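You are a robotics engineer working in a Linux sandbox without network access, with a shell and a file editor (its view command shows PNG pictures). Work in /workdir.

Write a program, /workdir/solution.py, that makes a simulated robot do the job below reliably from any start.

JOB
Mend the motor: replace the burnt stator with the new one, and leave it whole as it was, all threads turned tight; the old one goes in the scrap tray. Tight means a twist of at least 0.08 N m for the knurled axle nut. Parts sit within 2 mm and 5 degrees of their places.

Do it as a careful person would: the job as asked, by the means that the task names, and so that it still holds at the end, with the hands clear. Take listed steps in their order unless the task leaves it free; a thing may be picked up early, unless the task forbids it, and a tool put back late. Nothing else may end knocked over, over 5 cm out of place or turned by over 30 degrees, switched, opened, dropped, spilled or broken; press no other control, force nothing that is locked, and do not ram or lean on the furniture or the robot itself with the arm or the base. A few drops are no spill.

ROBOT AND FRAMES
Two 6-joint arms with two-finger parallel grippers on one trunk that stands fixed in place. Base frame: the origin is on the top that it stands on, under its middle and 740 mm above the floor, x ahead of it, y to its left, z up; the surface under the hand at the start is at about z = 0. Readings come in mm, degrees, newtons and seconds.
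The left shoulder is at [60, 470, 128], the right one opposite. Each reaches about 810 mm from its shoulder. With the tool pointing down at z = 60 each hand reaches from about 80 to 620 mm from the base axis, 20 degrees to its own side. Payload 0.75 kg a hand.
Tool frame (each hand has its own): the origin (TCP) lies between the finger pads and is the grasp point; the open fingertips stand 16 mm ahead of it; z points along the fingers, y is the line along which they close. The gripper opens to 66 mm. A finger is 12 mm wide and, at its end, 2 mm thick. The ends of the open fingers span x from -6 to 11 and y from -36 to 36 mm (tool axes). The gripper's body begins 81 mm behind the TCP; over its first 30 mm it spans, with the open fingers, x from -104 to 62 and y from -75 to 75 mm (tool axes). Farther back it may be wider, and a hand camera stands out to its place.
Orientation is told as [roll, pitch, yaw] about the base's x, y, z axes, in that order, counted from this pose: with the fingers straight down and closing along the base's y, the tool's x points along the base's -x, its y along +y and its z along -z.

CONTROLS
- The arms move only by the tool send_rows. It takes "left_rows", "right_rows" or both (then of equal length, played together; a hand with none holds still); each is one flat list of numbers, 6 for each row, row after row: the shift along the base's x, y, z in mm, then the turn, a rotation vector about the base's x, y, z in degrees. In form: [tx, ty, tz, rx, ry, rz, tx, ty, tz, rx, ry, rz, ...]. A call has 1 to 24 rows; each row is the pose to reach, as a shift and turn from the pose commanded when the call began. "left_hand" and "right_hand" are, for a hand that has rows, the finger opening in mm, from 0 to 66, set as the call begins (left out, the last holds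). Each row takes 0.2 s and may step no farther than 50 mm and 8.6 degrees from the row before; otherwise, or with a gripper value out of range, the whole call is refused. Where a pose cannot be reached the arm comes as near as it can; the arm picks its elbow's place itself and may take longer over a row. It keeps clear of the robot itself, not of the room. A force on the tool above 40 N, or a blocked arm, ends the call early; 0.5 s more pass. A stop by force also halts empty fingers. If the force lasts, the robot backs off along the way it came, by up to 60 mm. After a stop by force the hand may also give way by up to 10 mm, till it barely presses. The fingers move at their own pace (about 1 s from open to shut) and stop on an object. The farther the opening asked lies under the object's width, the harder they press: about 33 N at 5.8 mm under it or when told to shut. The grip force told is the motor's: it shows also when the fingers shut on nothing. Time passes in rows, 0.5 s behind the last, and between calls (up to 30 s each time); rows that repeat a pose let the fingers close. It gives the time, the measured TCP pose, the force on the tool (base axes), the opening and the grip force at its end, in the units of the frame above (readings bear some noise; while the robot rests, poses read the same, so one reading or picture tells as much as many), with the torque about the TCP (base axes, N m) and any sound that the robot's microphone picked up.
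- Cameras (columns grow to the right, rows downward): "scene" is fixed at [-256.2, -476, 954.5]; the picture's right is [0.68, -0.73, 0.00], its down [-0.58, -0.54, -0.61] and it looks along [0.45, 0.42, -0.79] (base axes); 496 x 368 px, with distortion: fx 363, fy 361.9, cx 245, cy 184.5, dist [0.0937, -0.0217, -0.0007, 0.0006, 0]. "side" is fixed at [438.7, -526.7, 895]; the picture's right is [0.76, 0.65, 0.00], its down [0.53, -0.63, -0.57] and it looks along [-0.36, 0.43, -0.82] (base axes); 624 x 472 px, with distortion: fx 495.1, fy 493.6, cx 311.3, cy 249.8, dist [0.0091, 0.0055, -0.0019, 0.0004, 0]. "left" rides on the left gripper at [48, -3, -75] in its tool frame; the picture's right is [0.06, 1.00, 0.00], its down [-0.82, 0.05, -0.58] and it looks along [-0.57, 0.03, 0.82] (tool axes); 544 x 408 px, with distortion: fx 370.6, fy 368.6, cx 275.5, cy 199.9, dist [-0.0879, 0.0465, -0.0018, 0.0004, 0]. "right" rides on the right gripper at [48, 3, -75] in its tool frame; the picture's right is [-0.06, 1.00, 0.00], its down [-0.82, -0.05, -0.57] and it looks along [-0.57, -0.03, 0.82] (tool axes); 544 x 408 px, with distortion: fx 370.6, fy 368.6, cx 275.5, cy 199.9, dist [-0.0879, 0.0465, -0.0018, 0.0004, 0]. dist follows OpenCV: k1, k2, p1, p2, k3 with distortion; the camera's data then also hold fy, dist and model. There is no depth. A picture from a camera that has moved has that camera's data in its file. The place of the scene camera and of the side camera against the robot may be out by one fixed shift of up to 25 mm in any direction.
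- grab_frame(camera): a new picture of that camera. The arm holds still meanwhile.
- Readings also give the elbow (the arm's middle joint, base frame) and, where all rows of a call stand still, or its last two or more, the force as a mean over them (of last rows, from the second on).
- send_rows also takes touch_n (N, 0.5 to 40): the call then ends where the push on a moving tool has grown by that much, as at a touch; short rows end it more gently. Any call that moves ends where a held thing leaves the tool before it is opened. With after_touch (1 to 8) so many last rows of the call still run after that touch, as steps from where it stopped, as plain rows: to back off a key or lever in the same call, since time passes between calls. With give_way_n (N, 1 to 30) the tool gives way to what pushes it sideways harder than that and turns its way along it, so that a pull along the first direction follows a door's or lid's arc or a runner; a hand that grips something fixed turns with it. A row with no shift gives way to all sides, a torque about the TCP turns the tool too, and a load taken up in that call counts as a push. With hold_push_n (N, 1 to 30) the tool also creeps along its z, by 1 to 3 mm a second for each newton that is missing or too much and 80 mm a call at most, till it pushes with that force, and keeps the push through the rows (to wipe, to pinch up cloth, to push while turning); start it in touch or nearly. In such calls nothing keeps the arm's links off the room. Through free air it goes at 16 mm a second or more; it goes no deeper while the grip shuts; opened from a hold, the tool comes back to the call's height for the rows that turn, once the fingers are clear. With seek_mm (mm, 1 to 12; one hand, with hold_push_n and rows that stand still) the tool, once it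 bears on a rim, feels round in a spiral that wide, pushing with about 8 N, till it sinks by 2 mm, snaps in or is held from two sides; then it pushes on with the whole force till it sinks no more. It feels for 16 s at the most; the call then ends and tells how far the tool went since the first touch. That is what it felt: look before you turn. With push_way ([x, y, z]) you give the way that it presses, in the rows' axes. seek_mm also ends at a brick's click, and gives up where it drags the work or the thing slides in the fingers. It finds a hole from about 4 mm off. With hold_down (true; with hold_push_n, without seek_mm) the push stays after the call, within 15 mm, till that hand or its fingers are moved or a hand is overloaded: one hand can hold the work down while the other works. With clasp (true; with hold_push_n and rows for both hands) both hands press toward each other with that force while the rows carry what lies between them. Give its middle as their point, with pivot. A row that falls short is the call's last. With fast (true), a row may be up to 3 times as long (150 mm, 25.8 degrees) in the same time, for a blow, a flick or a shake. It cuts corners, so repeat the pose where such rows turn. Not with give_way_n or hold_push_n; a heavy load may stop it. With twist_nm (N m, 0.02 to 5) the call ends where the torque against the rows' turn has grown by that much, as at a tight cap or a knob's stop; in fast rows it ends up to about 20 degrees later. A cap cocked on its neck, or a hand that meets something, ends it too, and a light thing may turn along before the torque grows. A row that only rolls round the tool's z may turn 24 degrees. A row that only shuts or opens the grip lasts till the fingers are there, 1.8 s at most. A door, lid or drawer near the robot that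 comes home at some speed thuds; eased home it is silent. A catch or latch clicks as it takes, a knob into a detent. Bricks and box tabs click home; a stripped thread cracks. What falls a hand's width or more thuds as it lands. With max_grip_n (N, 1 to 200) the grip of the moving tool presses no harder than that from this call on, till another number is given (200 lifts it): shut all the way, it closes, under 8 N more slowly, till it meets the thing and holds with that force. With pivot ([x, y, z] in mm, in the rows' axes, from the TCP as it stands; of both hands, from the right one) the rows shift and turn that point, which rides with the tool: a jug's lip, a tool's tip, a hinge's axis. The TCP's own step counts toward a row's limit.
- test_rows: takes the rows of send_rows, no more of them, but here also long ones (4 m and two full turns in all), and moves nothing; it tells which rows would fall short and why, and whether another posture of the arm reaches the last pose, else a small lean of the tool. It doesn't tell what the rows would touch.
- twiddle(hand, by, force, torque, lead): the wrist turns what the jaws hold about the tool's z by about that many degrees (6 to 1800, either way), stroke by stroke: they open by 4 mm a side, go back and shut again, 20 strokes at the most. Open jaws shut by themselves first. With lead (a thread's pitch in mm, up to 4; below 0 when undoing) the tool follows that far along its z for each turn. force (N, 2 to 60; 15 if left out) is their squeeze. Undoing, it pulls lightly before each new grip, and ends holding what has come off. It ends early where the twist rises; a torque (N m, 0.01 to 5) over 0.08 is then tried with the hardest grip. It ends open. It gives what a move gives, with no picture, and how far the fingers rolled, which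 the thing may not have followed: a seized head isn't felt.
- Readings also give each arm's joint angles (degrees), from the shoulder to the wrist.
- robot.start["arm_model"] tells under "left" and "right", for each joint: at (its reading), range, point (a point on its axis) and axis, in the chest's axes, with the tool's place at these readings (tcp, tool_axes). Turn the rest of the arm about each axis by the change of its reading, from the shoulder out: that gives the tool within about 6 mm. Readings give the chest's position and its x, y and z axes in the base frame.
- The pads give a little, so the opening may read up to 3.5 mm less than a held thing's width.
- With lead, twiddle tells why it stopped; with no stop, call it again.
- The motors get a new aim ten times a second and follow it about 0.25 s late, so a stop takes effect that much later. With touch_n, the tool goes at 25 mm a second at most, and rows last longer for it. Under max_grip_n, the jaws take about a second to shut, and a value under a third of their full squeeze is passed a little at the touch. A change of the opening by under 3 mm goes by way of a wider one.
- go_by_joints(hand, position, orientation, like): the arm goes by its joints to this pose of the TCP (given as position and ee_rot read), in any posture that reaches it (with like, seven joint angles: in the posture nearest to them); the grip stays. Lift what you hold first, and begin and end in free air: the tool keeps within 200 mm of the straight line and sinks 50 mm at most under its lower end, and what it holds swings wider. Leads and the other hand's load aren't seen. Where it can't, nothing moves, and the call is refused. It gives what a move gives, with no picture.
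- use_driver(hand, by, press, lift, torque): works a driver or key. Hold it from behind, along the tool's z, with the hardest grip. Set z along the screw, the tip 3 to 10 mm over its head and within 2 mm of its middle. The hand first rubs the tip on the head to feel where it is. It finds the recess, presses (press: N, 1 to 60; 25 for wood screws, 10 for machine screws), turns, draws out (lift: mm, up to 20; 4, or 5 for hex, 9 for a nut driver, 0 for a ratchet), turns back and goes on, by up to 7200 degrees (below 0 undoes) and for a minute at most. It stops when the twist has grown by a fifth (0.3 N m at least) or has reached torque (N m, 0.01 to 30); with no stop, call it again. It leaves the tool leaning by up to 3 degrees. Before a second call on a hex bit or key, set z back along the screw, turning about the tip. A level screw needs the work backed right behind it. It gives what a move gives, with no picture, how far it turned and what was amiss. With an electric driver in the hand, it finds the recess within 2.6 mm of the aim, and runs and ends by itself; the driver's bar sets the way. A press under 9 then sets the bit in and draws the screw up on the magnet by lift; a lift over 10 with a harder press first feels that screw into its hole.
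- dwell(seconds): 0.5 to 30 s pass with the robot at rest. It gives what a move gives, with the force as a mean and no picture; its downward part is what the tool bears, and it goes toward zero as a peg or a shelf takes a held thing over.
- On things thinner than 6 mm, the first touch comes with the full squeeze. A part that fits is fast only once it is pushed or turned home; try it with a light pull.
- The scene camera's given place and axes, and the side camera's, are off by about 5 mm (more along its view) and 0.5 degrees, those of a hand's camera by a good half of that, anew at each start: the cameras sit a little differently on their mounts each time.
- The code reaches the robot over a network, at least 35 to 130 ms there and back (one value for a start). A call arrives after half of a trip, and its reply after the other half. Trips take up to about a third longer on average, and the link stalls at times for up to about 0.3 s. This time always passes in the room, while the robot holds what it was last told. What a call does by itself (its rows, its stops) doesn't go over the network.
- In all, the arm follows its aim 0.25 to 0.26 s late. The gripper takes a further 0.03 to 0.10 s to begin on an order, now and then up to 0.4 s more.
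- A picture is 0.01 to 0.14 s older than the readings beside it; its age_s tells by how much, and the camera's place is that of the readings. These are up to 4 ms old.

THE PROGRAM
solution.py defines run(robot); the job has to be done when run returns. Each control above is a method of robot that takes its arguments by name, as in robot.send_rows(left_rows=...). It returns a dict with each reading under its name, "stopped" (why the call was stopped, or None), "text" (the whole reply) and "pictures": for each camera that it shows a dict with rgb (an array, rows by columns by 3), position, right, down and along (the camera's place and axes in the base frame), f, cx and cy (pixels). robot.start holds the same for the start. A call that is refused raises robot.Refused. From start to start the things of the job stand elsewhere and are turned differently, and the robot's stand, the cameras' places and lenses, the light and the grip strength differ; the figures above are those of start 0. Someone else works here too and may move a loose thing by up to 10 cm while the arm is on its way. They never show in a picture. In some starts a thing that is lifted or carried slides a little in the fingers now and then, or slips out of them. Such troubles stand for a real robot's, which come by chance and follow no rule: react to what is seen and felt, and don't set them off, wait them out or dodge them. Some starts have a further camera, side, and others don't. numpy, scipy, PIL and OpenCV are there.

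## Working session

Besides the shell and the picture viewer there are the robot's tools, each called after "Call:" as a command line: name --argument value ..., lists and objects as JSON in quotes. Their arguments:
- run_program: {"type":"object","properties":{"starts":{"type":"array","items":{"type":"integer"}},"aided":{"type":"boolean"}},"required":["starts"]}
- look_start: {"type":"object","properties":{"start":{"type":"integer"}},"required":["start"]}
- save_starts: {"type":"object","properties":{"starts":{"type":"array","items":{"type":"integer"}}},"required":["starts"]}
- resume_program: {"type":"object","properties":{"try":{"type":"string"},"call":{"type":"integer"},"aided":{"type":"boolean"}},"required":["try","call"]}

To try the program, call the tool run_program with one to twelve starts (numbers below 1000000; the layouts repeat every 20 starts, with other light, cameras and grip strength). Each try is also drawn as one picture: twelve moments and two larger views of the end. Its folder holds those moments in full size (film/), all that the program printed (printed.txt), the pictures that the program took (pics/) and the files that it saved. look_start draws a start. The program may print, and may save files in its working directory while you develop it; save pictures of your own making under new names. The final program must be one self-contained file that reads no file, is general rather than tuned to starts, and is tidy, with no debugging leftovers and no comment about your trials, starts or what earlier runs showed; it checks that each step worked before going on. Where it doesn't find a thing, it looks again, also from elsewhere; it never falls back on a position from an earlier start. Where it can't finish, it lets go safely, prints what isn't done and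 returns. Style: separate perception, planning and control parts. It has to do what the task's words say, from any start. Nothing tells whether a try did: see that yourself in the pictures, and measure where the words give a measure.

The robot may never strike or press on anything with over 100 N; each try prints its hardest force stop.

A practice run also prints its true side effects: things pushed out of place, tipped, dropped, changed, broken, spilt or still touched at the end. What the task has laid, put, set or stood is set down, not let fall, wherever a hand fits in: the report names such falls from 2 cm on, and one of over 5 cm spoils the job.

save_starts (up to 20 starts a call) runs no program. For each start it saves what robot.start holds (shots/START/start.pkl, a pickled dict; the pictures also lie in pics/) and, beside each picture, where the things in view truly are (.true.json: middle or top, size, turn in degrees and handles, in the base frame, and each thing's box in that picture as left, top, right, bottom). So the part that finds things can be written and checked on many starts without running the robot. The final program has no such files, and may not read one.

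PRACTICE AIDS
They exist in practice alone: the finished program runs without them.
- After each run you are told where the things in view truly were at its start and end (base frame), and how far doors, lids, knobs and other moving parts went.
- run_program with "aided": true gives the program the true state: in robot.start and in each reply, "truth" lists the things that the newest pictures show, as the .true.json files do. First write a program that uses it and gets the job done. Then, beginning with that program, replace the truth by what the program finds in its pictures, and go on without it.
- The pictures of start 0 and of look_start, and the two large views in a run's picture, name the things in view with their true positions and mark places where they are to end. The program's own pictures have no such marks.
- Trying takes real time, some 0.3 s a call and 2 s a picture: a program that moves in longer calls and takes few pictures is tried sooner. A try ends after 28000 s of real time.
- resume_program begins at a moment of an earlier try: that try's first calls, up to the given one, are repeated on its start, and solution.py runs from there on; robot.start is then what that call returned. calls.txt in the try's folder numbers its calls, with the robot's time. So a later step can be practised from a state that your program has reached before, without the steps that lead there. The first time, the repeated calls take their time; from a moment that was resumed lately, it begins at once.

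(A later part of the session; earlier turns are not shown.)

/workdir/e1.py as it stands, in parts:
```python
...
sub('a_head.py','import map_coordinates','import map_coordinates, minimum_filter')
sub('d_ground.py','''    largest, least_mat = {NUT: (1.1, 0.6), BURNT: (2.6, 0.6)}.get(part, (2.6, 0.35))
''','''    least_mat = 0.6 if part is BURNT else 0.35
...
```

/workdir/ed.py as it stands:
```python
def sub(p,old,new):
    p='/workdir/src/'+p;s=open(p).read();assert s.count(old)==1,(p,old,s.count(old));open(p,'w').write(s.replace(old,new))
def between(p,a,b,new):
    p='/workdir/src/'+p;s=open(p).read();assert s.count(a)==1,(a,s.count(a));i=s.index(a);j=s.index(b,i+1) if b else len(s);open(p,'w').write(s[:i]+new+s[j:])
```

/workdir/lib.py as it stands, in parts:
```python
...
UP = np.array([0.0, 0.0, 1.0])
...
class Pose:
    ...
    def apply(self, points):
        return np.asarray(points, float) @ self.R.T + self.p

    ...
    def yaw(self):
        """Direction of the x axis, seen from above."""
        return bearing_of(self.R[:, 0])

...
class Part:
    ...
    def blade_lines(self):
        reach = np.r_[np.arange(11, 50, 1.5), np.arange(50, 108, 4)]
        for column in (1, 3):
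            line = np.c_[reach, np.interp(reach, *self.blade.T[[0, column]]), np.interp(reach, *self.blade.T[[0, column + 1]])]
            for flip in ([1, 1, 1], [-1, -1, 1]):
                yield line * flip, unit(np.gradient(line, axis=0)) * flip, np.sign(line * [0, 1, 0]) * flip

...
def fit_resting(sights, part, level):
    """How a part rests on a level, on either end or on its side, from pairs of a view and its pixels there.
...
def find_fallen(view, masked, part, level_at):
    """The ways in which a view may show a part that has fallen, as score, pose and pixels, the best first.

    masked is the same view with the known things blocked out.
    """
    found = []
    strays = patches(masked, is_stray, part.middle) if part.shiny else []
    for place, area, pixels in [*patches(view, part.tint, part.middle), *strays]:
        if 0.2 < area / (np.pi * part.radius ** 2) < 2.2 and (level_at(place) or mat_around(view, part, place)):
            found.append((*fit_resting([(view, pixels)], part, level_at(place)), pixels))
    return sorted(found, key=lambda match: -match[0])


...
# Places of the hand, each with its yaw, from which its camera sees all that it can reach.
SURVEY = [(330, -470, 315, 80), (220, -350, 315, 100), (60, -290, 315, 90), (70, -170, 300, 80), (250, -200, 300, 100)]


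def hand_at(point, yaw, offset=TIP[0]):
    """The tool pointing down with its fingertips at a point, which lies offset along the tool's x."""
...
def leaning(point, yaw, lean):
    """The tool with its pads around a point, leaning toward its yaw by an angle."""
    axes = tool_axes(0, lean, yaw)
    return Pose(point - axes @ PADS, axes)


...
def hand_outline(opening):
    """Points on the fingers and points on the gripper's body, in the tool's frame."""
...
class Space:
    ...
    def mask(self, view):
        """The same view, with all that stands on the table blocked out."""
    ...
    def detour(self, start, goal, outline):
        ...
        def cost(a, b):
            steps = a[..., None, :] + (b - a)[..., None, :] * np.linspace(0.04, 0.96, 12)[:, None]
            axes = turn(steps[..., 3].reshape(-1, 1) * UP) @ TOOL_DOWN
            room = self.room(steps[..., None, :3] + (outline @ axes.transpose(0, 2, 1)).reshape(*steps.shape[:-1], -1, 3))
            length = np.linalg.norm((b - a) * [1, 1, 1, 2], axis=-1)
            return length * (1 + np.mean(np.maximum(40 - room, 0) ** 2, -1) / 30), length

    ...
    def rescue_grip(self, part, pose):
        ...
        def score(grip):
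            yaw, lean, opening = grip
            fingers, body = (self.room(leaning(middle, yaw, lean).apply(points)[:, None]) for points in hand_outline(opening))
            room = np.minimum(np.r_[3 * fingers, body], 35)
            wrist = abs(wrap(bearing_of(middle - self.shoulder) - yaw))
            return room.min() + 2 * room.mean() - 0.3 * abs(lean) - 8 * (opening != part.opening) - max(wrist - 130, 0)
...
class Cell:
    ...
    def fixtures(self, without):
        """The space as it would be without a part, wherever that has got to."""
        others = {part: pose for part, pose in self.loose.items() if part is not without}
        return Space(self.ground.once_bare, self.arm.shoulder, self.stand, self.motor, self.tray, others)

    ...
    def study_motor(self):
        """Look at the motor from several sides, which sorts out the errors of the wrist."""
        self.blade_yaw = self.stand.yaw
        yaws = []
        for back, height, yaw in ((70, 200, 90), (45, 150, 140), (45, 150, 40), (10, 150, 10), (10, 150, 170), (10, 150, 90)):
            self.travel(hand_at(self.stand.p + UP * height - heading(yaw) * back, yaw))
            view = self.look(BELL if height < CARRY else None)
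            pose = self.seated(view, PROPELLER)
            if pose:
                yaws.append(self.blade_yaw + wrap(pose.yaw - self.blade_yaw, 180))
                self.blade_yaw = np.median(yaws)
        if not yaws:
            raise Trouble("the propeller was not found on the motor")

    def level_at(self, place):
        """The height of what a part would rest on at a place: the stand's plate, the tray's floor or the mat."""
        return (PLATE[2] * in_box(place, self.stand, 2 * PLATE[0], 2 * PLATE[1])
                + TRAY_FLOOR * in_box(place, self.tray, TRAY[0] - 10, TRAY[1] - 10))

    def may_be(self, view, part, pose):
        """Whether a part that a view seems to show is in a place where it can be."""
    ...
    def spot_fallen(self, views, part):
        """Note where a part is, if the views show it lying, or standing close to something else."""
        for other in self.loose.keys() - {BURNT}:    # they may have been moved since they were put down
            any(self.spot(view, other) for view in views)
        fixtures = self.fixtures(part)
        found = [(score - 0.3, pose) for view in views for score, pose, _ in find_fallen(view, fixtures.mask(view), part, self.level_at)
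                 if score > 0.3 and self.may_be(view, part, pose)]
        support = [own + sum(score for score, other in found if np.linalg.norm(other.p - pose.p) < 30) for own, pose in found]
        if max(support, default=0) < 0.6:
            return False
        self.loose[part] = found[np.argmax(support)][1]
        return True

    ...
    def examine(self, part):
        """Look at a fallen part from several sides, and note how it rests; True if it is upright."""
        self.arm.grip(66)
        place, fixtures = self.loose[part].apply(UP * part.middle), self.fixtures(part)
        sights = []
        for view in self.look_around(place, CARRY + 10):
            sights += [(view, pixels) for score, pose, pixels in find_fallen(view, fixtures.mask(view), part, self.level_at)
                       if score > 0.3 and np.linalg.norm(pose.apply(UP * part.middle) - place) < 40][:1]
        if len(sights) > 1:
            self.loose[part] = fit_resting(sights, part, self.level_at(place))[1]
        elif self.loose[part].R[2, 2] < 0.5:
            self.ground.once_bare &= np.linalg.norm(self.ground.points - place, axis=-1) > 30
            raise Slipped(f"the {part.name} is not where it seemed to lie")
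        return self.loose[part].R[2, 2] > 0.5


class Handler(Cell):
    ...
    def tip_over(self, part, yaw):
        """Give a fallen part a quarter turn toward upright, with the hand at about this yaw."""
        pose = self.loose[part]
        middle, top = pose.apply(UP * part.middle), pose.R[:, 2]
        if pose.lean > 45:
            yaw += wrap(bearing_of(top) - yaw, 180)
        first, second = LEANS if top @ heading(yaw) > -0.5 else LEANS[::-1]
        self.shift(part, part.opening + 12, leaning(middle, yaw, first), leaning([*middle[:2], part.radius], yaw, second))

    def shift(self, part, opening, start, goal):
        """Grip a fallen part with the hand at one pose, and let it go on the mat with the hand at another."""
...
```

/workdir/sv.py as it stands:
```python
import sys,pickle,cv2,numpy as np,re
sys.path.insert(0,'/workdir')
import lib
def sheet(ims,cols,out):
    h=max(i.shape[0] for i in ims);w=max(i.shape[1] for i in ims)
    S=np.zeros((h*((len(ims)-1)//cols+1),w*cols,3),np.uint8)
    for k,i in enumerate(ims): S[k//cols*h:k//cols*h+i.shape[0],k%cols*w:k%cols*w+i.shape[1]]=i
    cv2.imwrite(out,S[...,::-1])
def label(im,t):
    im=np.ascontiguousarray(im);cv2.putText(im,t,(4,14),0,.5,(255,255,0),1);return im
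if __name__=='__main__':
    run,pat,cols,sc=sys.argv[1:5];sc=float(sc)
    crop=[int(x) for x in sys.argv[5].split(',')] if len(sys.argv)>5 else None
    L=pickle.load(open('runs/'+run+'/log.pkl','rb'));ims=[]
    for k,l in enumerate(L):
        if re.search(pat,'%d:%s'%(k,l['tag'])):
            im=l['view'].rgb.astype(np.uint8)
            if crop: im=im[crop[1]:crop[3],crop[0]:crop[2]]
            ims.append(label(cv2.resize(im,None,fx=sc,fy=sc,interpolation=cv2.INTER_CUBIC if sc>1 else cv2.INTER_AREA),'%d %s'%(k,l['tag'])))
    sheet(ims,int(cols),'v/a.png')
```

```bash
cd /workdir && cat src/b_view.py; awk 'length>120 {print FILENAME": "FNR": "length}' src/*.py; python3 -m pyflakes lib.py 2>&1 | head
```

```text
# =============================================================================
# Perception: pictures and edges
# =============================================================================

class View:
    """A picture with its lens, its camera's pose, and the arm's joints and opening at that time."""

    def __init__(self, picture, gain=1.0, q=None, opening=None):
        self.rgb = np.asarray(picture["rgb"], np.float32) * np.float32(gain)
        self.height, self.width = self.rgb.shape[:2]
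        self.K = np.array([[picture["f"], 0, picture["cx"]],
                           [0, picture.get("fy", picture["f"]), picture["cy"]], [0, 0, 1.0]])
        self.dist = np.array(picture.get("dist", np.zeros(5)), float)
        axes = np.array([picture["right"], picture["down"], picture["along"]], float).T
        self.pose = Pose(picture["position"], nearest_rotation(axes))
        self.blocked = np.zeros((self.height, self.width), bool)
        self.q, self.opening = q, opening

    def project(self, points, pose=None):
        pose = pose or self.pose
        c = (np.asarray(points, float) - pose.p) @ pose.R
        depth = np.maximum(c[..., 2], 1.0)
        x, y = c[..., 0] / depth, c[..., 1] / depth
        r = np.minimum(x * x + y * y, 1.5)
        k1, k2, p1, p2, k3 = self.dist
        g = 1 + r * (k1 + r * (k2 + r * k3))
        u = x * g + 2 * p1 * x * y + p2 * (r + 2 * x * x)
        v = y * g + 2 * p2 * x * y + p1 * (r + 2 * y * y)
        return np.stack([self.K[0, 0] * u + self.K[0, 2], self.K[1, 1] * v + self.K[1, 2]], -1)

    def rays(self, pixels):
        flat = cv2.undistortPoints(np.array(pixels, float).reshape(-1, 1, 2), self.K, self.dist)[:, 0]
        return np.c_[flat, np.ones(len(flat))] @ self.pose.R.T

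    def on_level(self, pixels, z):
        rays = self.rays(pixels)
        return self.pose.p + rays * ((z - self.pose.p[2]) / np.minimum(rays[:, 2], -0.05))[:, None]

    def colours(self, pixels):
        where = [pixels[..., 1], pixels[..., 0]]
        return np.stack([map_coordinates(self.rgb[..., k], where, order=1, mode="nearest")
                         for k in range(3)], -1)

    def scale(self, point):
        """Pixels for a millimetre at this point."""
        return self.K[0, 0] / max((point - self.pose.p) @ self.pose.R[:, 2], 1.0)

    def seen_from(self, frame):
        """The same view, with the camera's pose told in another frame."""
        other = copy.copy(self)
        other.pose = frame.inverse() @ self.pose
        return other

    def shows(self, pixels, margin=2):
        """Which pixels lie in the picture and are not behind the fingers."""
        u, v = np.round(pixels[..., 0]).astype(int), np.round(pixels[..., 1]).astype(int)
        inside = (u >= margin) & (u < self.width - margin) & (v >= margin) & (v < self.height - margin)
        return inside & ~self.blocked[np.clip(v, 0, self.height - 1), np.clip(u, 0, self.width - 1)]


def greenness(c):
    return (c[..., 1] - (c[..., 0] + c[..., 2]) / 2) / (c.mean(-1) + 10)


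def gain_of(picture):
    """Colour gains that give the green mat in this picture its standard colour."""
    rgb = np.asarray(picture["rgb"], np.float32)
    mat = rgb[greenness(rgb) > 0.12]
    return np.array([118, 147, 122]) / np.median(mat, 0) if len(mat) > 2000 else np.ones(3)


def line_normals(view, points, along, outward, pose=None):
    """Pixels of points on model lines, and the lines' outward normals in the picture."""
    pixels = view.project(points, pose)
    tangent = unit(view.project(points + along * 0.5, pose) - pixels)
    normals = np.c_[tangent[:, 1], -tangent[:, 0]]
    side = ((view.project(points + outward * 0.5, pose) - pixels) * normals).sum(1)
    return pixels, normals * np.where(side < 0, -1, 1)[:, None]


def find_edges(view, pixels, normals, reach, judge, gap=3):
    """Search along each normal for the strongest edge that judge(inner, outer) accepts.

    judge gets the colours at gap pixels on either side, and gives the colour
    direction in which the edge rises outward (zero to reject it).
    Returns which searches found an edge, and its place to a fraction of a pixel.
    """
    pad = 2 * gap
    steps = np.arange(-2 * reach - pad - 1, 2 * reach + pad + 2) / 2
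    grid = pixels[:, None] + normals[:, None] * steps[None, :, None]
    sideways = np.c_[normals[:, 1], -normals[:, 0]][:, None]
    colours = sum(view.colours(grid + sideways * k) for k in (-0.8, 0, 0.8)) / 3
    n = len(steps)
    direction = judge(colours[:, :n - 2 * pad], colours[:, 2 * pad:])
    visible = view.shows(grid)
    direction = direction * (visible[:, :n - 2 * pad] & visible[:, 2 * pad:])[..., None]
    slope = np.zeros_like(colours)
    slope[:, 2:-2] = colours[:, 4:] - colours[:, :-4]
    before, here, after = ((slope[:, pad + k:n - pad + k] * direction).sum(-1) for k in (-1, 0, 1))
    nearness = 1 - 0.5 * (steps[pad:n - pad] / (reach + 1)) ** 2
    best = np.argmax(here * nearness * ((here >= before) & (here >= after)), 1)
    a, b, c = (x[np.arange(len(pixels)), best] for x in (before, here, after))
    offset = steps[pad + best] + 0.25 * np.clip((a - c) / np.minimum(a - 2 * b + c, -1e-6), -1, 1)
    return (b > 5) & (b >= a) & (b >= c), pixels + normals * offset[:, None]


def robust_fit(residuals, x, prior, scale, noise):
    """Least squares that ignore outliers, with a prior about zero (its inverse covariance).

    scale is the residual that counts as an outlier, noise the one to be expected.
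    """
    for _ in range(4):
        r, J = jacobian(residuals, x)
        weight = 1 / (1 + (r / scale) ** 2) ** 2 / noise ** 2
        information = J.T @ (J * weight[:, None]) + prior
        x = x - np.linalg.solve(information, J.T @ (weight * r) + prior @ x)
    return x, np.linalg.inv(information), residuals(x)


def prior_of(*spreads):
    return np.diag(1 / np.array(spreads, float) ** 2)


# =============================================================================
# Perception: the hand's own fingers
# =============================================================================

TIP_Z = 16.2                 # the fingertips, along the tool's z
TIP_X = (7.4, -2.2)          # their two corners, along the tool's x
TIP = np.array([2.5, 0.0, TIP_Z])    # the point between them
PADS = TIP - [0, 0, 3.5]     # and a point that the pads hold well


def finger_lines(opening):
    """Points on the fingers' outline in the tool's frame, with tangents and outward ways."""
    rows = []
    for side in (-1, 1):
        y = opening / 2 - 0.19
        for x in np.linspace(TIP_X[0] - 1.4, TIP_X[1] + 1.4, 12):
            rows.append([[x, side * y, TIP_Z], [1, 0, 0], [0, -side, 0]])
        for s in np.linspace(1.5, 14, 16):
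            rows.append([[TIP_X[0] + 0.209 * s, side * (y + 2.53 + 0.422 * s), TIP_Z - s],
                         [0.209, side * 0.422, -1], [1, 0, 0]])
        for s in np.linspace(1.5, 25, 16):
            rows.append([[TIP_X[1] - 0.353 * s, side * (y + 0.099 * s), TIP_Z - s],
                         [-0.353, side * 0.099, -1], [0, -side, 0]])
    return np.array(rows, float).transpose(1, 0, 2)


def finger_edge(inner, outer):
    return ((inner.mean(-1) < 65) & (outer.mean(-1) > inner.mean(-1) + 35))[..., None] * np.full(3, 1 / 3)


def fit_mount(views, nominal):
    """The camera's true pose in the tool's frame, from the fingers' outline; None if unclear.

    The views have the same opening, so pooling them leaves dark fingers on a bright ground.
    """
    view = copy.copy(views[0])
    view.rgb = np.percentile([other.rgb for other in views], 70, axis=0)
    view.blocked = np.zeros_like(view.blocked)
    lines = finger_lines(np.mean([other.opening for other in views]))
    normals = line_normals(view, *lines, pose=nominal)[1]
    shifts = np.mgrid[-12:12.1:1, -12:12.1:1, -12:12.1:2].reshape(3, -1).T
    pixels = view.project(lines[0] - shifts[:, None], nominal)
    inner, outer = (view.colours(pixels + normals * k) for k in (-4, 4))
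    score = finger_edge(inner, outer).sum((1, 2)) - 0.1 * np.linalg.norm(shifts, axis=1)
    x = np.r_[shifts[score.argmax()], 0]

    def mount(step):
        """Shifted, and rolled about the line of sight."""
        return nominal.moved(step[:3], step[3] * nominal.R[:, 2])

    for reach in (8, 5, 3, 3):
        pixels, normals = line_normals(view, *lines, pose=mount(x))
        found, edges = find_edges(view, pixels, normals, reach, finger_edge, gap=4)

        def residuals(step):
            return ((view.project(lines[0], mount(step)) - edges) * normals).sum(1)[found]
        x, _, r = robust_fit(residuals, x, prior_of(5, 5, 5, 0.4), max(reach / 2.5, 0.6), 0.5)
    return mount(x) if np.count_nonzero(np.abs(r) < 1.0) >= 48 else None


def finger_shadow(view, tool, opening):
    """The part of a hand camera's picture that the fingers may hide."""
    mask = np.zeros(view.blocked.shape, np.uint8)
    for side in (-1, 1):
        y = opening / 2 - 0.3
        near, far = TIP_X
        corners = [[far, y, TIP_Z], [near, y, TIP_Z], [near, y + 2.6, TIP_Z],
                   [near + 0.22 * 45, y + 2.6 + 0.42 * 45, TIP_Z - 45]]
        low = [far - 0.353 * 50, y + 0.099 * 50, TIP_Z - 50]
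        outline = view.project(tool.apply(np.array(corners + [low]) * [1, side, 1]))
        edge = view.width if outline[3, 0] > outline[1, 0] else 0
        rim = [[edge, outline[3, 1] - 25], [edge, view.height], [outline[4, 0], view.height]]
        cv2.fillPoly(mask, [np.round(np.r_[outline[:4], rim, outline[4:]]).astype(np.int32)], 1)
    return cv2.dilate(mask, np.ones((3, 3), np.uint8)) > 0


# =============================================================================
# Perception: the stand, and where the hand truly is
# =============================================================================

PLATE = (85.0, 55.0, 6.0)    # half length, half width and thickness of the stand's plate


def plate_lines(eye):
    """Points on the plate's outline as seen from eye (stand frame), with tangents and normals."""
    rows = []
    for axis in (0, 1):
        for side in (-1, 1):
            outward, along = np.eye(3)[axis] * side, np.eye(3)[1 - axis]
            z = 0.5 if eye @ outward > PLATE[axis] else PLATE[2] - 0.5
            for s in np.arange(4 - PLATE[1 - axis], PLATE[1 - axis] - 3.9, 2.0):
                rows.append([outward * PLATE[axis] + along * s + UP * z, along, outward])
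    return np.array(rows).transpose(1, 0, 2)


def plate_edge(inner, outer):
    mat, plate = greenness(outer), greenness(inner)
    return ((mat > 0.10) & (plate < 0.08) & (mat - plate > 0.08))[..., None] * np.array([0, 1.0, 0])


class Calibration:
    """Kalman filter for the errors of one arm's readings and the place of the stand."""

    OFFSETS, SAG, STAND = slice(0, 6), slice(6, 8), slice(8, 11)
    HAND, CAMERA, REST = slice(11, 14), slice(14, 16), slice(16, 22)
    # Spreads of: the joints' offsets, the sag of shoulder and elbow, the stand's x, y and yaw,
    # the fingers' shift from the wrist's axis, the camera's tilt on its mount, and a small
    # remainder in the tool's pose that is forgotten as the arm travels.
    SPREAD = np.array([0.7, 2, 2, 2, 2, 2, 1, 1, 40, 40, 6, 0.6, 0.4, 0.7, 0.35, 0.35,
                       0.6, 0.6, 0.8, 0.17, 0.17, 0.2])

    def __init__(self, chain):
        self.chain = chain
        self.mount = None
        self.state = np.zeros(len(self.SPREAD))
        self.covariance = np.diag(self.SPREAD ** 2)
        self.last_q = None

    def stand(self, state=None):
        x, y, yaw = (self.state if state is None else state)[self.STAND]
        return upright([x, y, 0], yaw)

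    def tool(self, q, state=None):
        """The tool's true pose at these joint readings."""
        state = self.state if state is None else state
        lever = -np.degrees(self.chain.solve(q)[1][2]) / 300
        sag = np.r_[0, state[self.SAG] * lever[1:3], 0, 0, 0]
        return self.chain.forward(q + state[self.OFFSETS] + sag).nudged(state[self.REST]) @ Pose(state[self.HAND])

    def eye(self, state=None):
        """The camera's pose in the tool's frame. A tilt leaves the fingertips where they are seen."""
        tilt = turn(np.r_[(self.state if state is None else state)[self.CAMERA], 0])
        return Pose(TIP - tilt @ TIP, tilt) @ self.mount

    def travel(self, q):
        if self.last_q is not None:
            keep = np.exp(-np.linalg.norm(q - self.last_q) / 60 - 0.01)
            fade = np.ones(len(self.state))
            fade[self.REST] = keep
            self.state = self.state * fade
            self.covariance = self.covariance * np.outer(fade, fade) + np.diag(self.SPREAD ** 2 * (1 - fade ** 2))
        self.last_q = q

    def camera(self, view, state):
        """The pose of a view's camera in the stand's frame."""
        return self.stand(state).inverse() @ self.tool(view.q, state) @ self.eye(state)

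    def place(self, view):
        """Give a hand camera's view its true pose, and mark what the fingers hide."""
        tool = self.tool(view.q)
        view.pose = tool @ self.eye()
        view.blocked = finger_shadow(view, tool, view.opening)

    def use_plate(self, view):
        """Correct the state by the plate's outline in a view; False if it was not seen."""
        self.travel(view.q)
        self.place(view)
        guess = self.camera(view, self.state)
        _, H = jacobian(lambda state: guess.step_to(self.camera(view, state)), self.state)
        prior = np.linalg.inv(H @ self.covariance @ H.T)
        spread = np.sqrt(np.linalg.inv(prior).diagonal().max())
        x, seen = np.zeros(6), False
        for reach in (24, 14, 8, 4, 2) if spread > 4 else (7, 4, 2):
            view.pose = guess.nudged(x)
            lines = plate_lines(view.pose.p)
            pixels, normals = line_normals(view, *lines)
            found, edges = find_edges(view, pixels, normals, reach, plate_edge, gap=4)
            if found.sum() < 15:
                break

            def residuals(step):
                return ((view.project(lines[0], guess.nudged(step)) - edges) * normals).sum(1)[found]
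            x, posterior, r = robust_fit(residuals, x, prior, max(reach / 2.5, 0.7), 0.6)
        else:
            seen = np.mean(np.abs(r) < 0.6) > 0.6
        if seen:
            gain = self.covariance @ H.T @ prior
            self.state = self.state + gain @ x
            self.covariance = self.covariance - gain @ (np.linalg.inv(prior) - posterior) @ gain.T
        self.place(view)
        return seen

    def use_axle(self, view, point):
        """Correct the state by a point on the motor's axis, as found in a view."""
        pixel, J = jacobian(view.project, point)
        noise = J @ np.diag([0.3, 0.3, 0.6]) ** 2 @ J.T
        expected, H = jacobian(lambda state: view.project(UP * point[2], self.camera(view, state)), self.state)
        weight = np.linalg.inv(H @ self.covariance @ H.T + noise)
        if (pixel - expected) @ weight @ (pixel - expected) > 25:
            return False
        gain = self.covariance @ H.T @ weight
        self.state = self.state + gain @ (pixel - expected)
        self.covariance = self.covariance - gain @ H @ self.covariance
        self.place(view)
        return True
src/c_parts.py: 102: 127
src/e_plan.py: 134: 122
src/e_plan.py: 173: 126
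src/g_job.py: 131: 126
src/g_job.py: 168: 136
src/g_job.py: 170: 126
src/g_job.py: 202: 124
src/g_job.py: 270: 122
python3.13: No module named pyflakes
```

```bash
cd /workdir && python3 - <<'E'
from ed import *
sub('c_parts.py','''                line = np.c_''','XX') if False else None
sub('c_parts.py','''            line = np.c_[reach, np.interp(reach, *self.blade.T[[0, column]]), np.interp(reach, *self.blade.T[[0, column + 1]])]
''','''            side, height = (np.interp(reach, self.blade[:, 0], self.blade[:, k]) for k in (column, column + 1))
            line = np.c_[reach, side, height]
''')
sub('e_plan.py','''            room = self.room(steps[..., None, :3] + (outline @ axes.transpose(0, 2, 1)).reshape(*steps.shape[:-1], -1, 3))
''','''            turned = (outline @ axes.transpose(0, 2, 1)).reshape(*steps.shape[:-1], -1, 3)
            room = self.room(steps[..., None, :3] + turned)
''')
sub('e_plan.py','''            fingers, body = (self.room(leaning(middle, yaw, lean).apply(points)[:, None]) for points in hand_outline(opening))
''','''            hand = leaning(middle, yaw, lean)
            fingers, body = (self.room(hand.apply(points)[:, None]) for points in hand_outline(opening))
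''')
sub('g_job.py','''        for back, height, yaw in ((70, 200, 90), (45, 150, 140), (45, 150, 40), (10, 150, 10), (10, 150, 170), (10, 150, 90)):
''','''        for back, height, yaw in STUDY:
''')
sub('e_plan.py','''(250, -200, 300, 100)]
''','''(250, -200, 300, 100)]
# Views of the motor: how far the fingertips stay back from the axle, their height, and the hand's yaw.
STUDY = [(70, 200, 90), (45, 150, 140), (45, 150, 40), (10, 150, 10), (10, 150, 170), (10, 150, 90)]
''')
sub('g_job.py','''        found = [(score - 0.3, pose) for view in views for score, pose, _ in find_fallen(view, fixtures.mask(view), part, self.level_at)
                 if score > 0.3 and self.may_be(view, part, pose)]
        support = [own + sum(score for score, other in found if np.linalg.norm(other.p - pose.p) < 30) for own, pose in found]
''','''        found = [(score, pose) for view in views
                 for score, pose, _ in find_fallen(view, fixtures.mask(view), part, self.level_at)
                 if self.may_be(view, part, pose)]
        support = [own + sum(score for score, other in found if np.linalg.norm(other.p - pose.p) < 30)
                   for own, pose in found]
''')
sub('g_job.py','''            sights += [(view, pixels) for score, pose, pixels in find_fallen(view, fixtures.mask(view), part, self.level_at)
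                       if score > 0.3 and np.linalg.norm(pose.apply(UP * part.middle) - place) < 40][:1]
''','''            sights += [(view, pixels) for _, pose, pixels in find_fallen(view, fixtures.mask(view), part, self.level_at)
                       if np.linalg.norm(pose.apply(UP * part.middle) - place) < 40][:1]
''')
sub('d_ground.py','''            found.append((*fit_resting([(view, pixels)], part, level_at(place)), pixels))
    return sorted(found, key=lambda match: -match[0])
''','''            match, pose = fit_resting([(view, pixels)], part, level_at(place))
            if match > 0.3:
                found.append((match - 0.3, pose, pixels))
    return sorted(found, key=lambda entry: -entry[0])
''')
sub('g_job.py','''        self.shift(part, part.opening + 12, leaning(middle, yaw, first), leaning([*middle[:2], part.radius], yaw, second))
''','''        there = [*middle[:2], part.radius]
        self.shift(part, part.opening + 12, leaning(middle, yaw, first), leaning(there, yaw, second))
''')
E
sh build.sh; awk 'length>120 {print FILENAME": "FNR": "length}' src/*.py
python3 - <<'E'
# names defined but never used
import ast,re
s=open('/workdir/lib.py').read();t=ast.parse(s)
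names=set()
for n in ast.walk(t):
    if isinstance(n,(ast.FunctionDef,ast.ClassDef)): names.add(n.name)
    if isinstance(n,ast.Name) and isinstance(n.ctx,ast.Store): names.add(n.id)
    if isinstance(n,ast.Attribute) and isinstance(n.ctx,ast.Store): names.add(n.attr)
print([x for x in sorted(names) if len(re.findall(r'\b'+x+r'\b',s))<2])
E
cp lib.py solution.py; cp lib.py bak/lib_09.py; wc -l solution.py
```

```text
['__matmul__', 'run']
1962 solution.py
```

Call:
run_program --starts '[112,113,114,115,116,117,118,119,120,121,122,123]'

```text
start 112: the program ran to its end; ended at 702 s after 567 calls; force stops 0; side effects: none; picture: runs/036_start112/film.png
truly, at the start (base frame, mm): new stator middle [87.0, -179.0, 10.0], turned 132.0 degrees; purple motor bell middle [158.0, 30.0, 80.0], turned -90.0 degrees; long white propeller middle [158.0, 30.0, 98.0], turned -90.0 degrees; red thrust bearing middle [158.0, 30.0, 107.0], turned -90.0 degrees; knurled axle nut middle [158.0, 30.0, 124.0], turned -90.0 degrees; burnt stator middle [158.0, 30.0, 76.0], turned -90.0 degrees; scrap tray top [223.0, -194.0, 4.0], turned 72.0 degrees; duct tape middle [533.0, 460.0, 24.0], turned -60.0 degrees; scrap tray middle [223.0, -194.0, 12.0], turned 72.0 degrees; ruler middle [563.0, -380.0, 2.0], turned -84.0 degrees; leaflet middle [408.0, 115.0, 133.0], turned -92.0 degrees
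truly, at the end (base frame, mm): new stator middle [158.0, 30.0, 76.0], turned 117.0 degrees; purple motor bell middle [158.0, 30.0, 80.0], turned -90.0 degrees; long white propeller middle [158.0, 30.0, 98.0], turned -90.0 degrees; red thrust bearing middle [158.0, 30.0, 107.0], turned -90.0 degrees; knurled axle nut middle [158.0, 30.0, 124.0], turned -17.0 degrees; burnt stator middle [222.0, -193.0, 14.0], turned -60.0 degrees; scrap tray top [223.0, -193.0, 4.0], turned 72.0 degrees; scrap tray middle [223.0, -193.0, 12.0], turned 72.0 degrees; duct tape middle [533.0, 460.0, 24.0], turned -60.0 degrees; leaflet middle [408.0, 115.0, 133.0], turned -92.0 degrees
twist on the axle nut: 0.15 N m

start 113: the program ran to its end; ended at 741 s after 586 calls; force stops 0; side effects: none; picture: runs/036_start113/film.png
truly, at the start (base frame, mm): new stator middle [113.0, -200.0, 10.0], turned -174.0 degrees; purple motor bell middle [158.0, 30.0, 80.0], turned -90.0 degrees; long white propeller middle [158.0, 30.0, 98.0], turned -90.0 degrees; red thrust bearing middle [158.0, 30.0, 107.0], turned -90.0 degrees; knurled axle nut middle [158.0, 30.0, 124.0], turned -90.0 degrees; scrap tray top [225.0, -221.0, 4.0], turned 174.0 degrees; scrap tray middle [225.0, -221.0, 12.0], turned 174.0 degrees; duct tape middle [533.0, 460.0, 24.0], turned -60.0 degrees; ruler middle [563.0, -380.0, 2.0], turned -84.0 degrees
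truly, at the end (base frame, mm): new stator middle [158.0, 30.0, 76.0], turned -174.0 degrees; purple motor bell middle [158.0, 30.0, 80.0], turned -89.0 degrees; long white propeller middle [158.0, 30.0, 98.0], turned -90.0 degrees; red thrust bearing middle [158.0, 30.0, 107.0], turned -119.0 degrees; knurled axle nut middle [158.0, 30.0, 124.0], turned -13.0 degrees; burnt stator middle [224.0, -221.0, 14.0], turned -90.0 degrees; scrap tray top [225.0, -221.0, 4.0], turned 174.0 degrees; scrap tray middle [225.0, -221.0, 12.0], turned 174.0 degrees; leaflet middle [445.0, 66.0, 133.0], turned -85.0 degrees; duct tape middle [533.0, 460.0, 24.0], turned -60.0 degrees
twist on the axle nut: 0.19 N m

start 114: the program ran to its end; ended at 989 s after 802 calls; force stops 0; side effects: none; picture: runs/036_start114/film.png
truly, at the start (base frame, mm): new stator middle [197.0, -117.0, 10.0], turned -111.0 degrees; purple motor bell middle [158.0, 30.0, 80.0], turned -90.0 degrees; long white propeller middle [158.0, 30.0, 98.0], turned -90.0 degrees; red thrust bearing middle [158.0, 30.0, 107.0], turned -90.0 degrees; knurled axle nut middle [158.0, 30.0, 124.0], turned -90.0 degrees; scrap tray top [140.0, -248.0, 4.0], turned -94.0 degrees; duct tape middle [533.0, 460.0, 24.0], turned -60.0 degrees; ruler middle [563.0, -380.0, 2.0], turned -84.0 degrees; scrap tray middle [140.0, -248.0, 12.0], turned -94.0 degrees
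truly, at the end (base frame, mm): new stator middle [158.0, 30.0, 76.0], turned -111.0 degrees; purple motor bell middle [158.0, 30.0, 80.0], turned -15.0 degrees; long white propeller middle [158.0, 30.0, 98.0], turned -90.0 degrees; red thrust bearing middle [158.0, 30.0, 107.0], turned -90.0 degrees; knurled axle nut middle [158.0, 30.0, 124.0], turned 16.0 degrees; burnt stator middle [138.0, -249.0, 14.0], turned -45.0 degrees; scrap tray top [140.0, -248.0, 4.0], turned -94.0 degrees; duct tape middle [533.0, 460.0, 24.0], turned -60.0 degrees; scrap tray middle [140.0, -248.0, 12.0], turned -94.0 degrees; leaflet middle [419.0, 30.0, 133.0], turned -102.0 degrees
the axle nut is not on the axle
the axle nut is not on the axle
twist on the axle nut: 0.04 N m
twist on the axle nut: 0.04 N m
twist on the axle nut: 0.18 N m

start 115: the program ran to its end; ended at 737 s after 601 calls; force stops 0; side effects: none; picture: runs/036_start115/film.png
truly, at the start (base frame, mm): new stator middle [112.0, -179.0, 10.0], turned -162.0 degrees; purple motor bell middle [158.0, 30.0, 80.0], turned -90.0 degrees; long white propeller middle [158.0, 30.0, 98.0], turned -90.0 degrees; red thrust bearing middle [158.0, 30.0, 107.0], turned -90.0 degrees; knurled axle nut middle [158.0, 30.0, 124.0], turned -90.0 degrees; scrap tray top [237.0, -193.0, 4.0], turned -34.0 degrees; duct tape middle [533.0, 460.0, 24.0], turned -60.0 degrees; scrap tray middle [237.0, -193.0, 12.0], turned -34.0 degrees; leaflet middle [391.0, 121.0, 133.0], turned -105.0 degrees; ruler middle [563.0, -380.0, 2.0], turned -84.0 degrees
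truly, at the end (base frame, mm): new stator middle [158.0, 30.0, 76.0], turned -177.0 degrees; purple motor bell middle [158.0, 30.0, 80.0], turned -60.0 degrees; long white propeller middle [158.0, 30.0, 98.0], turned -91.0 degrees; red thrust bearing middle [158.0, 30.0, 107.0], turned -90.0 degrees; knurled axle nut middle [158.0, 30.0, 124.0], turned -106.0 degrees; burnt stator middle [236.0, -193.0, 14.0], turned -105.0 degrees; scrap tray top [237.0, -192.0, 4.0], turned -34.0 degrees; duct tape middle [533.0, 460.0, 24.0], turned -60.0 degrees; scrap tray middle [237.0, -192.0, 12.0], turned -34.0 degrees; leaflet middle [391.0, 121.0, 133.0], turned -105.0 degrees
twist on the axle nut: 0.03 N m
twist on the axle nut: 0.17 N m

start 116: the program ran to its end; ended at 749 s after 614 calls; force stops 0; side effects: none; picture: runs/036_start116/film.png
truly, at the start (base frame, mm): new stator middle [137.0, -117.0, 10.0], turned -112.0 degrees; purple motor bell middle [108.0, 30.0, 80.0], turned -90.0 degrees; long white propeller middle [108.0, 30.0, 98.0], turned -90.0 degrees; red thrust bearing middle [108.0, 30.0, 107.0], turned -90.0 degrees; knurled axle nut middle [108.0, 30.0, 124.0], turned -90.0 degrees; scrap tray top [285.0, -250.0, 4.0], turned -113.0 degrees; scrap tray middle [285.0, -250.0, 12.0], turned -113.0 degrees; duct tape middle [483.0, 460.0, 24.0], turned -60.0 degrees; ruler middle [513.0, -380.0, 2.0], turned -84.0 degrees
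truly, at the end (base frame, mm): new stator middle [108.0, 30.0, 76.0], turned -67.0 degrees; purple motor bell middle [108.0, 30.0, 80.0], turned -90.0 degrees; long white propeller middle [108.0, 30.0, 98.0], turned -91.0 degrees; red thrust bearing middle [108.0, 30.0, 107.0], turned -90.0 degrees; knurled axle nut middle [108.0, 30.0, 124.0], turned -18.0 degrees; burnt stator middle [287.0, -250.0, 14.0], turned -60.0 degrees; scrap tray top [286.0, -250.0, 4.0], turned -113.0 degrees; leaflet middle [364.0, 89.0, 133.0], turned -76.0 degrees; duct tape middle [483.0, 460.0, 24.0], turned -60.0 degrees; scrap tray middle [286.0, -250.0, 12.0], turned -113.0 degrees
twist on the axle nut: 0.11 N m

start 117: the program ran to its end; ended at 747 s after 602 calls; force stops 0; side effects: none; picture: runs/036_start117/film.png
truly, at the start (base frame, mm): new stator middle [190.0, -70.0, 10.0], turned 149.0 degrees; purple motor bell middle [108.0, 30.0, 80.0], turned -90.0 degrees; long white propeller middle [108.0, 30.0, 98.0], turned -90.0 degrees; knurled axle nut middle [108.0, 30.0, 124.0], turned -90.0 degrees; scrap tray top [136.0, -252.0, 4.0], turned -144.0 degrees; duct tape middle [483.0, 460.0, 24.0], turned -60.0 degrees; ruler middle [513.0, -380.0, 2.0], turned -84.0 degrees; scrap tray middle [136.0, -252.0, 12.0], turned -144.0 degrees
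truly, at the end (base frame, mm): new stator middle [108.0, 30.0, 76.0], turned -152.0 degrees; purple motor bell middle [108.0, 30.0, 80.0], turned 0.0 degrees; long white propeller middle [108.0, 30.0, 98.0], turned -90.0 degrees; red thrust bearing middle [108.0, 30.0, 107.0], turned -90.0 degrees; knurled axle nut middle [108.0, 30.0, 124.0], turned -15.0 degrees; burnt stator middle [134.0, -252.0, 14.0], turned -90.0 degrees; scrap tray top [136.0, -252.0, 4.0], turned -144.0 degrees; scrap tray middle [136.0, -252.0, 12.0], turned -144.0 degrees; leaflet middle [400.0, 52.0, 133.0], turned -84.0 degrees; duct tape middle [483.0, 460.0, 24.0], turned -60.0 degrees
twist on the axle nut: 0.02 N m
twist on the axle nut: 0.15 N m

start 118: the program ran to its end; ended at 747 s after 593 calls; force stops 0; side effects: none; picture: runs/036_start118/film.png
truly, at the start (base frame, mm): new stator middle [0.0, -155.0, 10.0], turned 130.0 degrees; purple motor bell middle [158.0, 30.0, 80.0], turned -90.0 degrees; long white propeller middle [158.0, 30.0, 98.0], turned -90.0 degrees; red thrust bearing middle [158.0, 30.0, 107.0], turned -90.0 degrees; knurled axle nut middle [158.0, 30.0, 124.0], turned -90.0 degrees; burnt stator middle [158.0, 30.0, 76.0], turned -90.0 degrees; scrap tray top [149.0, -175.0, 4.0], turned 103.0 degrees; duct tape middle [533.0, 460.0, 24.0], turned -60.0 degrees; scrap tray middle [149.0, -175.0, 12.0], turned 103.0 degrees; ruler middle [563.0, -380.0, 2.0], turned -84.0 degrees
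truly, at the end (base frame, mm): new stator middle [158.0, 30.0, 76.0], turned -141.0 degrees; purple motor bell middle [158.0, 30.0, 80.0], turned -89.0 degrees; long white propeller middle [158.0, 30.0, 98.0], turned -90.0 degrees; red thrust bearing middle [158.0, 30.0, 107.0], turned -90.0 degrees; knurled axle nut middle [158.0, 30.0, 124.0], turned -11.0 degrees; burnt stator middle [147.0, -174.0, 14.0], turned -135.0 degrees; scrap tray top [149.0, -175.0, 4.0], turned 103.0 degrees; scrap tray middle [149.0, -175.0, 12.0], turned 103.0 degrees; leaflet middle [368.0, 66.0, 133.0], turned -95.0 degrees; duct tape middle [533.0, 460.0, 24.0], turned -60.0 degrees
twist on the axle nut: 0.02 N m
twist on the axle nut: 0.19 N m

start 119: the program ran to its end; ended at 846 s after 657 calls; force stops 0; side effects: none; picture: runs/036_start119/film.png
truly, at the start (base frame, mm): new stator middle [106.0, -262.0, 10.0], turned -6.0 degrees; purple motor bell middle [158.0, -20.0, 80.0], turned -90.0 degrees; long white propeller middle [158.0, -20.0, 98.0], turned -90.0 degrees; red thrust bearing middle [158.0, -20.0, 107.0], turned -90.0 degrees; knurled axle nut middle [158.0, -20.0, 124.0], turned -90.0 degrees; burnt stator middle [158.0, -20.0, 76.0], turned -90.0 degrees; scrap tray top [201.0, -313.0, 4.0], turned -74.0 degrees; duct tape middle [533.0, 410.0, 24.0], turned -60.0 degrees; scrap tray middle [201.0, -313.0, 12.0], turned -74.0 degrees; ruler middle [563.0, -430.0, 2.0], turned -84.0 degrees
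truly, at the end (base frame, mm): new stator middle [158.0, -20.0, 76.0], turned -51.0 degrees; purple motor bell middle [158.0, -20.0, 80.0], turned -90.0 degrees; long white propeller middle [158.0, -20.0, 98.0], turned -90.0 degrees; red thrust bearing middle [158.0, -20.0, 107.0], turned -13.0 degrees; knurled axle nut middle [158.0, -20.0, 124.0], turned -14.0 degrees; burnt stator middle [200.0, -314.0, 14.0], turned -135.0 degrees; scrap tray top [201.0, -313.0, 4.0], turned -74.0 degrees; leaflet middle [341.0, 3.0, 133.0], turned -78.0 degrees; duct tape middle [533.0, 410.0, 24.0], turned -60.0 degrees; scrap tray middle [201.0, -313.0, 12.0], turned -74.0 degrees
the thrust bearing has slid in the fingers
twist on the axle nut: 0.04 N m
twist on the axle nut: 0.05 N m
twist on the axle nut: 0.17 N m

start 120: the program ran to its end; ended at 701 s after 578 calls; force stops 0; side effects: none; picture: runs/036_start120/film.png
truly, at the start (base frame, mm): new stator middle [68.0, -278.0, 10.0], turned 81.0 degrees; purple motor bell middle [108.0, -20.0, 80.0], turned -90.0 degrees; long white propeller middle [108.0, -20.0, 98.0], turned -90.0 degrees; red thrust bearing middle [108.0, -20.0, 107.0], turned -90.0 degrees; knurled axle nut middle [108.0, -20.0, 124.0], turned -90.0 degrees; scrap tray top [199.0, -360.0, 4.0], turned -73.0 degrees; duct tape middle [483.0, 410.0, 24.0], turned -60.0 degrees; scrap tray middle [199.0, -360.0, 12.0], turned -73.0 degrees; ruler middle [513.0, -430.0, 2.0], turned -84.0 degrees
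truly, at the end (base frame, mm): new stator middle [108.0, -20.0, 76.0], turned 81.0 degrees; purple motor bell middle [108.0, -20.0, 80.0], turned -105.0 degrees; long white propeller middle [108.0, -20.0, 98.0], turned -90.0 degrees; red thrust bearing middle [108.0, -20.0, 107.0], turned -90.0 degrees; knurled axle nut middle [108.0, -20.0, 124.0], turned -16.0 degrees; burnt stator middle [197.0, -359.0, 14.0], turned -135.0 degrees; scrap tray top [199.0, -360.0, 4.0], turned -73.0 degrees; leaflet middle [403.0, -42.0, 133.0], turned -93.0 degrees; duct tape middle [483.0, 410.0, 24.0], turned -60.0 degrees; scrap tray middle [199.0, -360.0, 12.0], turned -73.0 degrees
twist on the axle nut: 0.01 N m
twist on the axle nut: 0.16 N m

start 121: the program ran to its end; ended at 757 s after 589 calls; force stops 0; side effects: none; picture: runs/036_start121/film.png
truly, at the start (base frame, mm): new stator middle [75.0, -188.0, 10.0], turned 140.0 degrees; purple motor bell middle [108.0, -20.0, 80.0], turned -90.0 degrees; long white propeller middle [108.0, -20.0, 98.0], turned -90.0 degrees; red thrust bearing middle [108.0, -20.0, 107.0], turned -90.0 degrees; knurled axle nut middle [108.0, -20.0, 124.0], turned -90.0 degrees; scrap tray top [169.0, -174.0, 4.0], turned 94.0 degrees; duct tape middle [483.0, 410.0, 24.0], turned -60.0 degrees; ruler middle [513.0, -430.0, 2.0], turned -84.0 degrees; scrap tray middle [169.0, -174.0, 12.0], turned 94.0 degrees; leaflet middle [408.0, -33.0, 133.0], turned -96.0 degrees
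truly, at the end (base frame, mm): new stator middle [108.0, -20.0, 76.0], turned 140.0 degrees; purple motor bell middle [108.0, -20.0, 80.0], turned -109.0 degrees; long white propeller middle [108.0, -20.0, 98.0], turned -90.0 degrees; red thrust bearing middle [108.0, -20.0, 107.0], turned -90.0 degrees; knurled axle nut middle [108.0, -20.0, 124.0], turned -30.0 degrees; burnt stator middle [170.0, -171.0, 14.0], turned -135.0 degrees; scrap tray top [169.0, -173.0, 4.0], turned 94.0 degrees; scrap tray middle [169.0, -173.0, 12.0], turned 94.0 degrees; leaflet middle [408.0, -33.0, 133.0], turned -96.0 degrees; duct tape middle [483.0, 410.0, 24.0], turned -60.0 degrees
twist on the axle nut: 0.01 N m
twist on the axle nut: 0.01 N m
twist on the axle nut: 0.15 N m

start 122: the program ran to its end; ended at 729 s after 584 calls; force stops 0; side effects: none; picture: runs/036_start122/film.png
truly, at the start (base frame, mm): new stator middle [201.0, -100.0, 10.0], turned -170.0 degrees; purple motor bell middle [108.0, 30.0, 80.0], turned -90.0 degrees; long white propeller middle [108.0, 30.0, 98.0], turned -90.0 degrees; red thrust bearing middle [108.0, 30.0, 107.0], turned -90.0 degrees; knurled axle nut middle [108.0, 30.0, 124.0], turned -90.0 degrees; burnt stator middle [108.0, 30.0, 76.0], turned -90.0 degrees; scrap tray top [65.0, -165.0, 4.0], turned -121.0 degrees; duct tape middle [483.0, 460.0, 24.0], turned -60.0 degrees; ruler middle [513.0, -380.0, 2.0], turned -84.0 degrees; leaflet middle [384.0, 96.0, 133.0], turned -80.0 degrees
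truly, at the end (base frame, mm): new stator middle [108.0, 30.0, 76.0], turned 174.0 degrees; purple motor bell middle [108.0, 31.0, 80.0], turned -84.0 degrees; long white propeller middle [108.0, 30.0, 98.0], turned -90.0 degrees; red thrust bearing middle [108.0, 30.0, 107.0], turned -90.0 degrees; knurled axle nut middle [108.0, 30.0, 124.0], turned -14.0 degrees; burnt stator middle [64.0, -165.0, 14.0], turned 180.0 degrees; scrap tray top [65.0, -165.0, 4.0], turned -121.0 degrees; scrap tray middle [65.0, -165.0, 12.0], turned -121.0 degrees; duct tape middle [483.0, 460.0, 24.0], turned -60.0 degrees; leaflet middle [384.0, 96.0, 133.0], turned -80.0 degrees
twist on the axle nut: 0.02 N m
twist on the axle nut: 0.19 N m

start 123: the program ran to its end; ended at 702 s after 591 calls; force stops 0; side effects: none; picture: runs/036_start123/film.png
truly, at the start (base frame, mm): new stator middle [138.0, -145.0, 10.0], turned 45.0 degrees; purple motor bell middle [158.0, 30.0, 80.0], turned -90.0 degrees; long white propeller middle [158.0, 30.0, 98.0], turned -90.0 degrees; red thrust bearing middle [158.0, 30.0, 107.0], turned -90.0 degrees; knurled axle nut middle [158.0, 30.0, 124.0], turned -90.0 degrees; scrap tray top [247.0, -308.0, 4.0], turned -56.0 degrees; duct tape middle [533.0, 460.0, 24.0], turned -60.0 degrees; scrap tray middle [247.0, -308.0, 12.0], turned -56.0 degrees; ruler middle [563.0, -380.0, 2.0], turned -84.0 degrees
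truly, at the end (base frame, mm): new stator middle [158.0, 30.0, 76.0], turned 15.0 degrees; purple motor bell middle [158.0, 30.0, 80.0], turned -90.0 degrees; long white propeller middle [158.0, 30.0, 98.0], turned -90.0 degrees; red thrust bearing middle [158.0, 30.0, 107.0], turned -81.0 degrees; knurled axle nut middle [158.0, 30.0, 124.0], turned -13.0 degrees; burnt stator middle [247.0, -312.0, 14.0], turned -105.0 degrees; scrap tray top [247.0, -308.0, 4.0], turned -56.0 degrees; leaflet middle [390.0, 65.0, 133.0], turned -97.0 degrees; duct tape middle [533.0, 460.0, 24.0], turned -60.0 degrees; scrap tray middle [247.0, -308.0, 12.0], turned -56.0 degrees
twist on the axle nut: 0.03 N m
twist on the axle nut: 0.20 N m
```

```bash
cd /workdir && ls runs/036_start114 && head -3 runs/036_start114/calls.txt && grep -c . runs/036_start114/calls.txt && cat runs/036_start114/printed.txt && ls runs/036_start114/pics | grep png | tr '\n' ' ' | tail -c 1500; cat pv.py
```

```text
calls.txt
film
film.png
pics
printed.txt
solution.py
1 1.4 s send_rows
2 4.6 s send_rows
3 5.4 s send_rows
802
the axle nut is not on the axle
the axle nut is not on the axle
twist on the axle nut: 0.04 N m
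twist on the axle nut: 0.04 N m
twist on the axle nut: 0.18 N m
ng 000_side.png 005_right.png 008_right.png 012_right.png 015_right.png 019_right.png 022_right.png 026_right.png 031_right.png 033_right.png 038_right.png 042_right.png 045_right.png 141_right.png 145_right.png 149_right.png 161_right.png 167_right.png 169_right.png 176_right.png 182_right.png 185_right.png 198_right.png 205_right.png 207_right.png 213_right.png 218_right.png 220_right.png 232_right.png 238_right.png 240_right.png 249_right.png 253_right.png 255_right.png 266_right.png 271_right.png 273_right.png 281_right.png 285_right.png 288_right.png 303_right.png 305_right.png 307_right.png 316_right.png 320_right.png 322_right.png 346_right.png 351_right.png 353_right.png 355_right.png 363_right.png 367_right.png 369_right.png 391_right.png 396_right.png 398_right.png 400_right.png 409_right.png 414_right.png 416_right.png 442_right.png 448_right.png 450_right.png 452_right.png 462_right.png 467_right.png 469_right.png 489_right.png 494_right.png 496_right.png 498_right.png 505_right.png 510_right.png 512_right.png 526_right.png 530_right.png 549_right.png 553_right.png 557_right.png 562_right.png 565_right.png 568_right.png 571_right.png 575_right.png 587_right.png 591_right.png 595_right.png 599_right.png 602_right.png 605_right.png 609_right.png 613_right.png 618_right.png 650_right.png 653_right.png 656_right.png 683_right.png 686_right.png 689_right.png 693_right.png 695_right.png 697_right.png 705_right.png 709_right.png 711_right.png 722_right.png 726_right.png import sys,glob,cv2,numpy as np,os
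from sv import sheet,label
run=glob.glob('runs/'+sys.argv[1]+'*')[0];a,b=int(sys.argv[2]),int(sys.argv[3]);cols=int(sys.argv[4]);sc=float(sys.argv[5])
crop=[int(x) for x in sys.argv[6].split(',')] if len(sys.argv)>6 else None
fs=sorted(glob.glob(run+'/pics/*_right.png'),key=lambda f:int(os.path.basename(f).split('_')[0]))
ims=[]
for f in fs:
    n=int(os.path.basename(f).split('_')[0])
    if a<=n<=b:
        im=cv2.imread(f)[...,::-1]
        if crop: im=im[crop[1]:crop[3],crop[0]:crop[2]]
        ims.append(label(cv2.resize(im,None,fx=sc,fy=sc,interpolation=cv2.INTER_CUBIC if sc>1 else cv2.INTER_AREA),str(n)))
sheet(ims,cols,'v/a.png')
```

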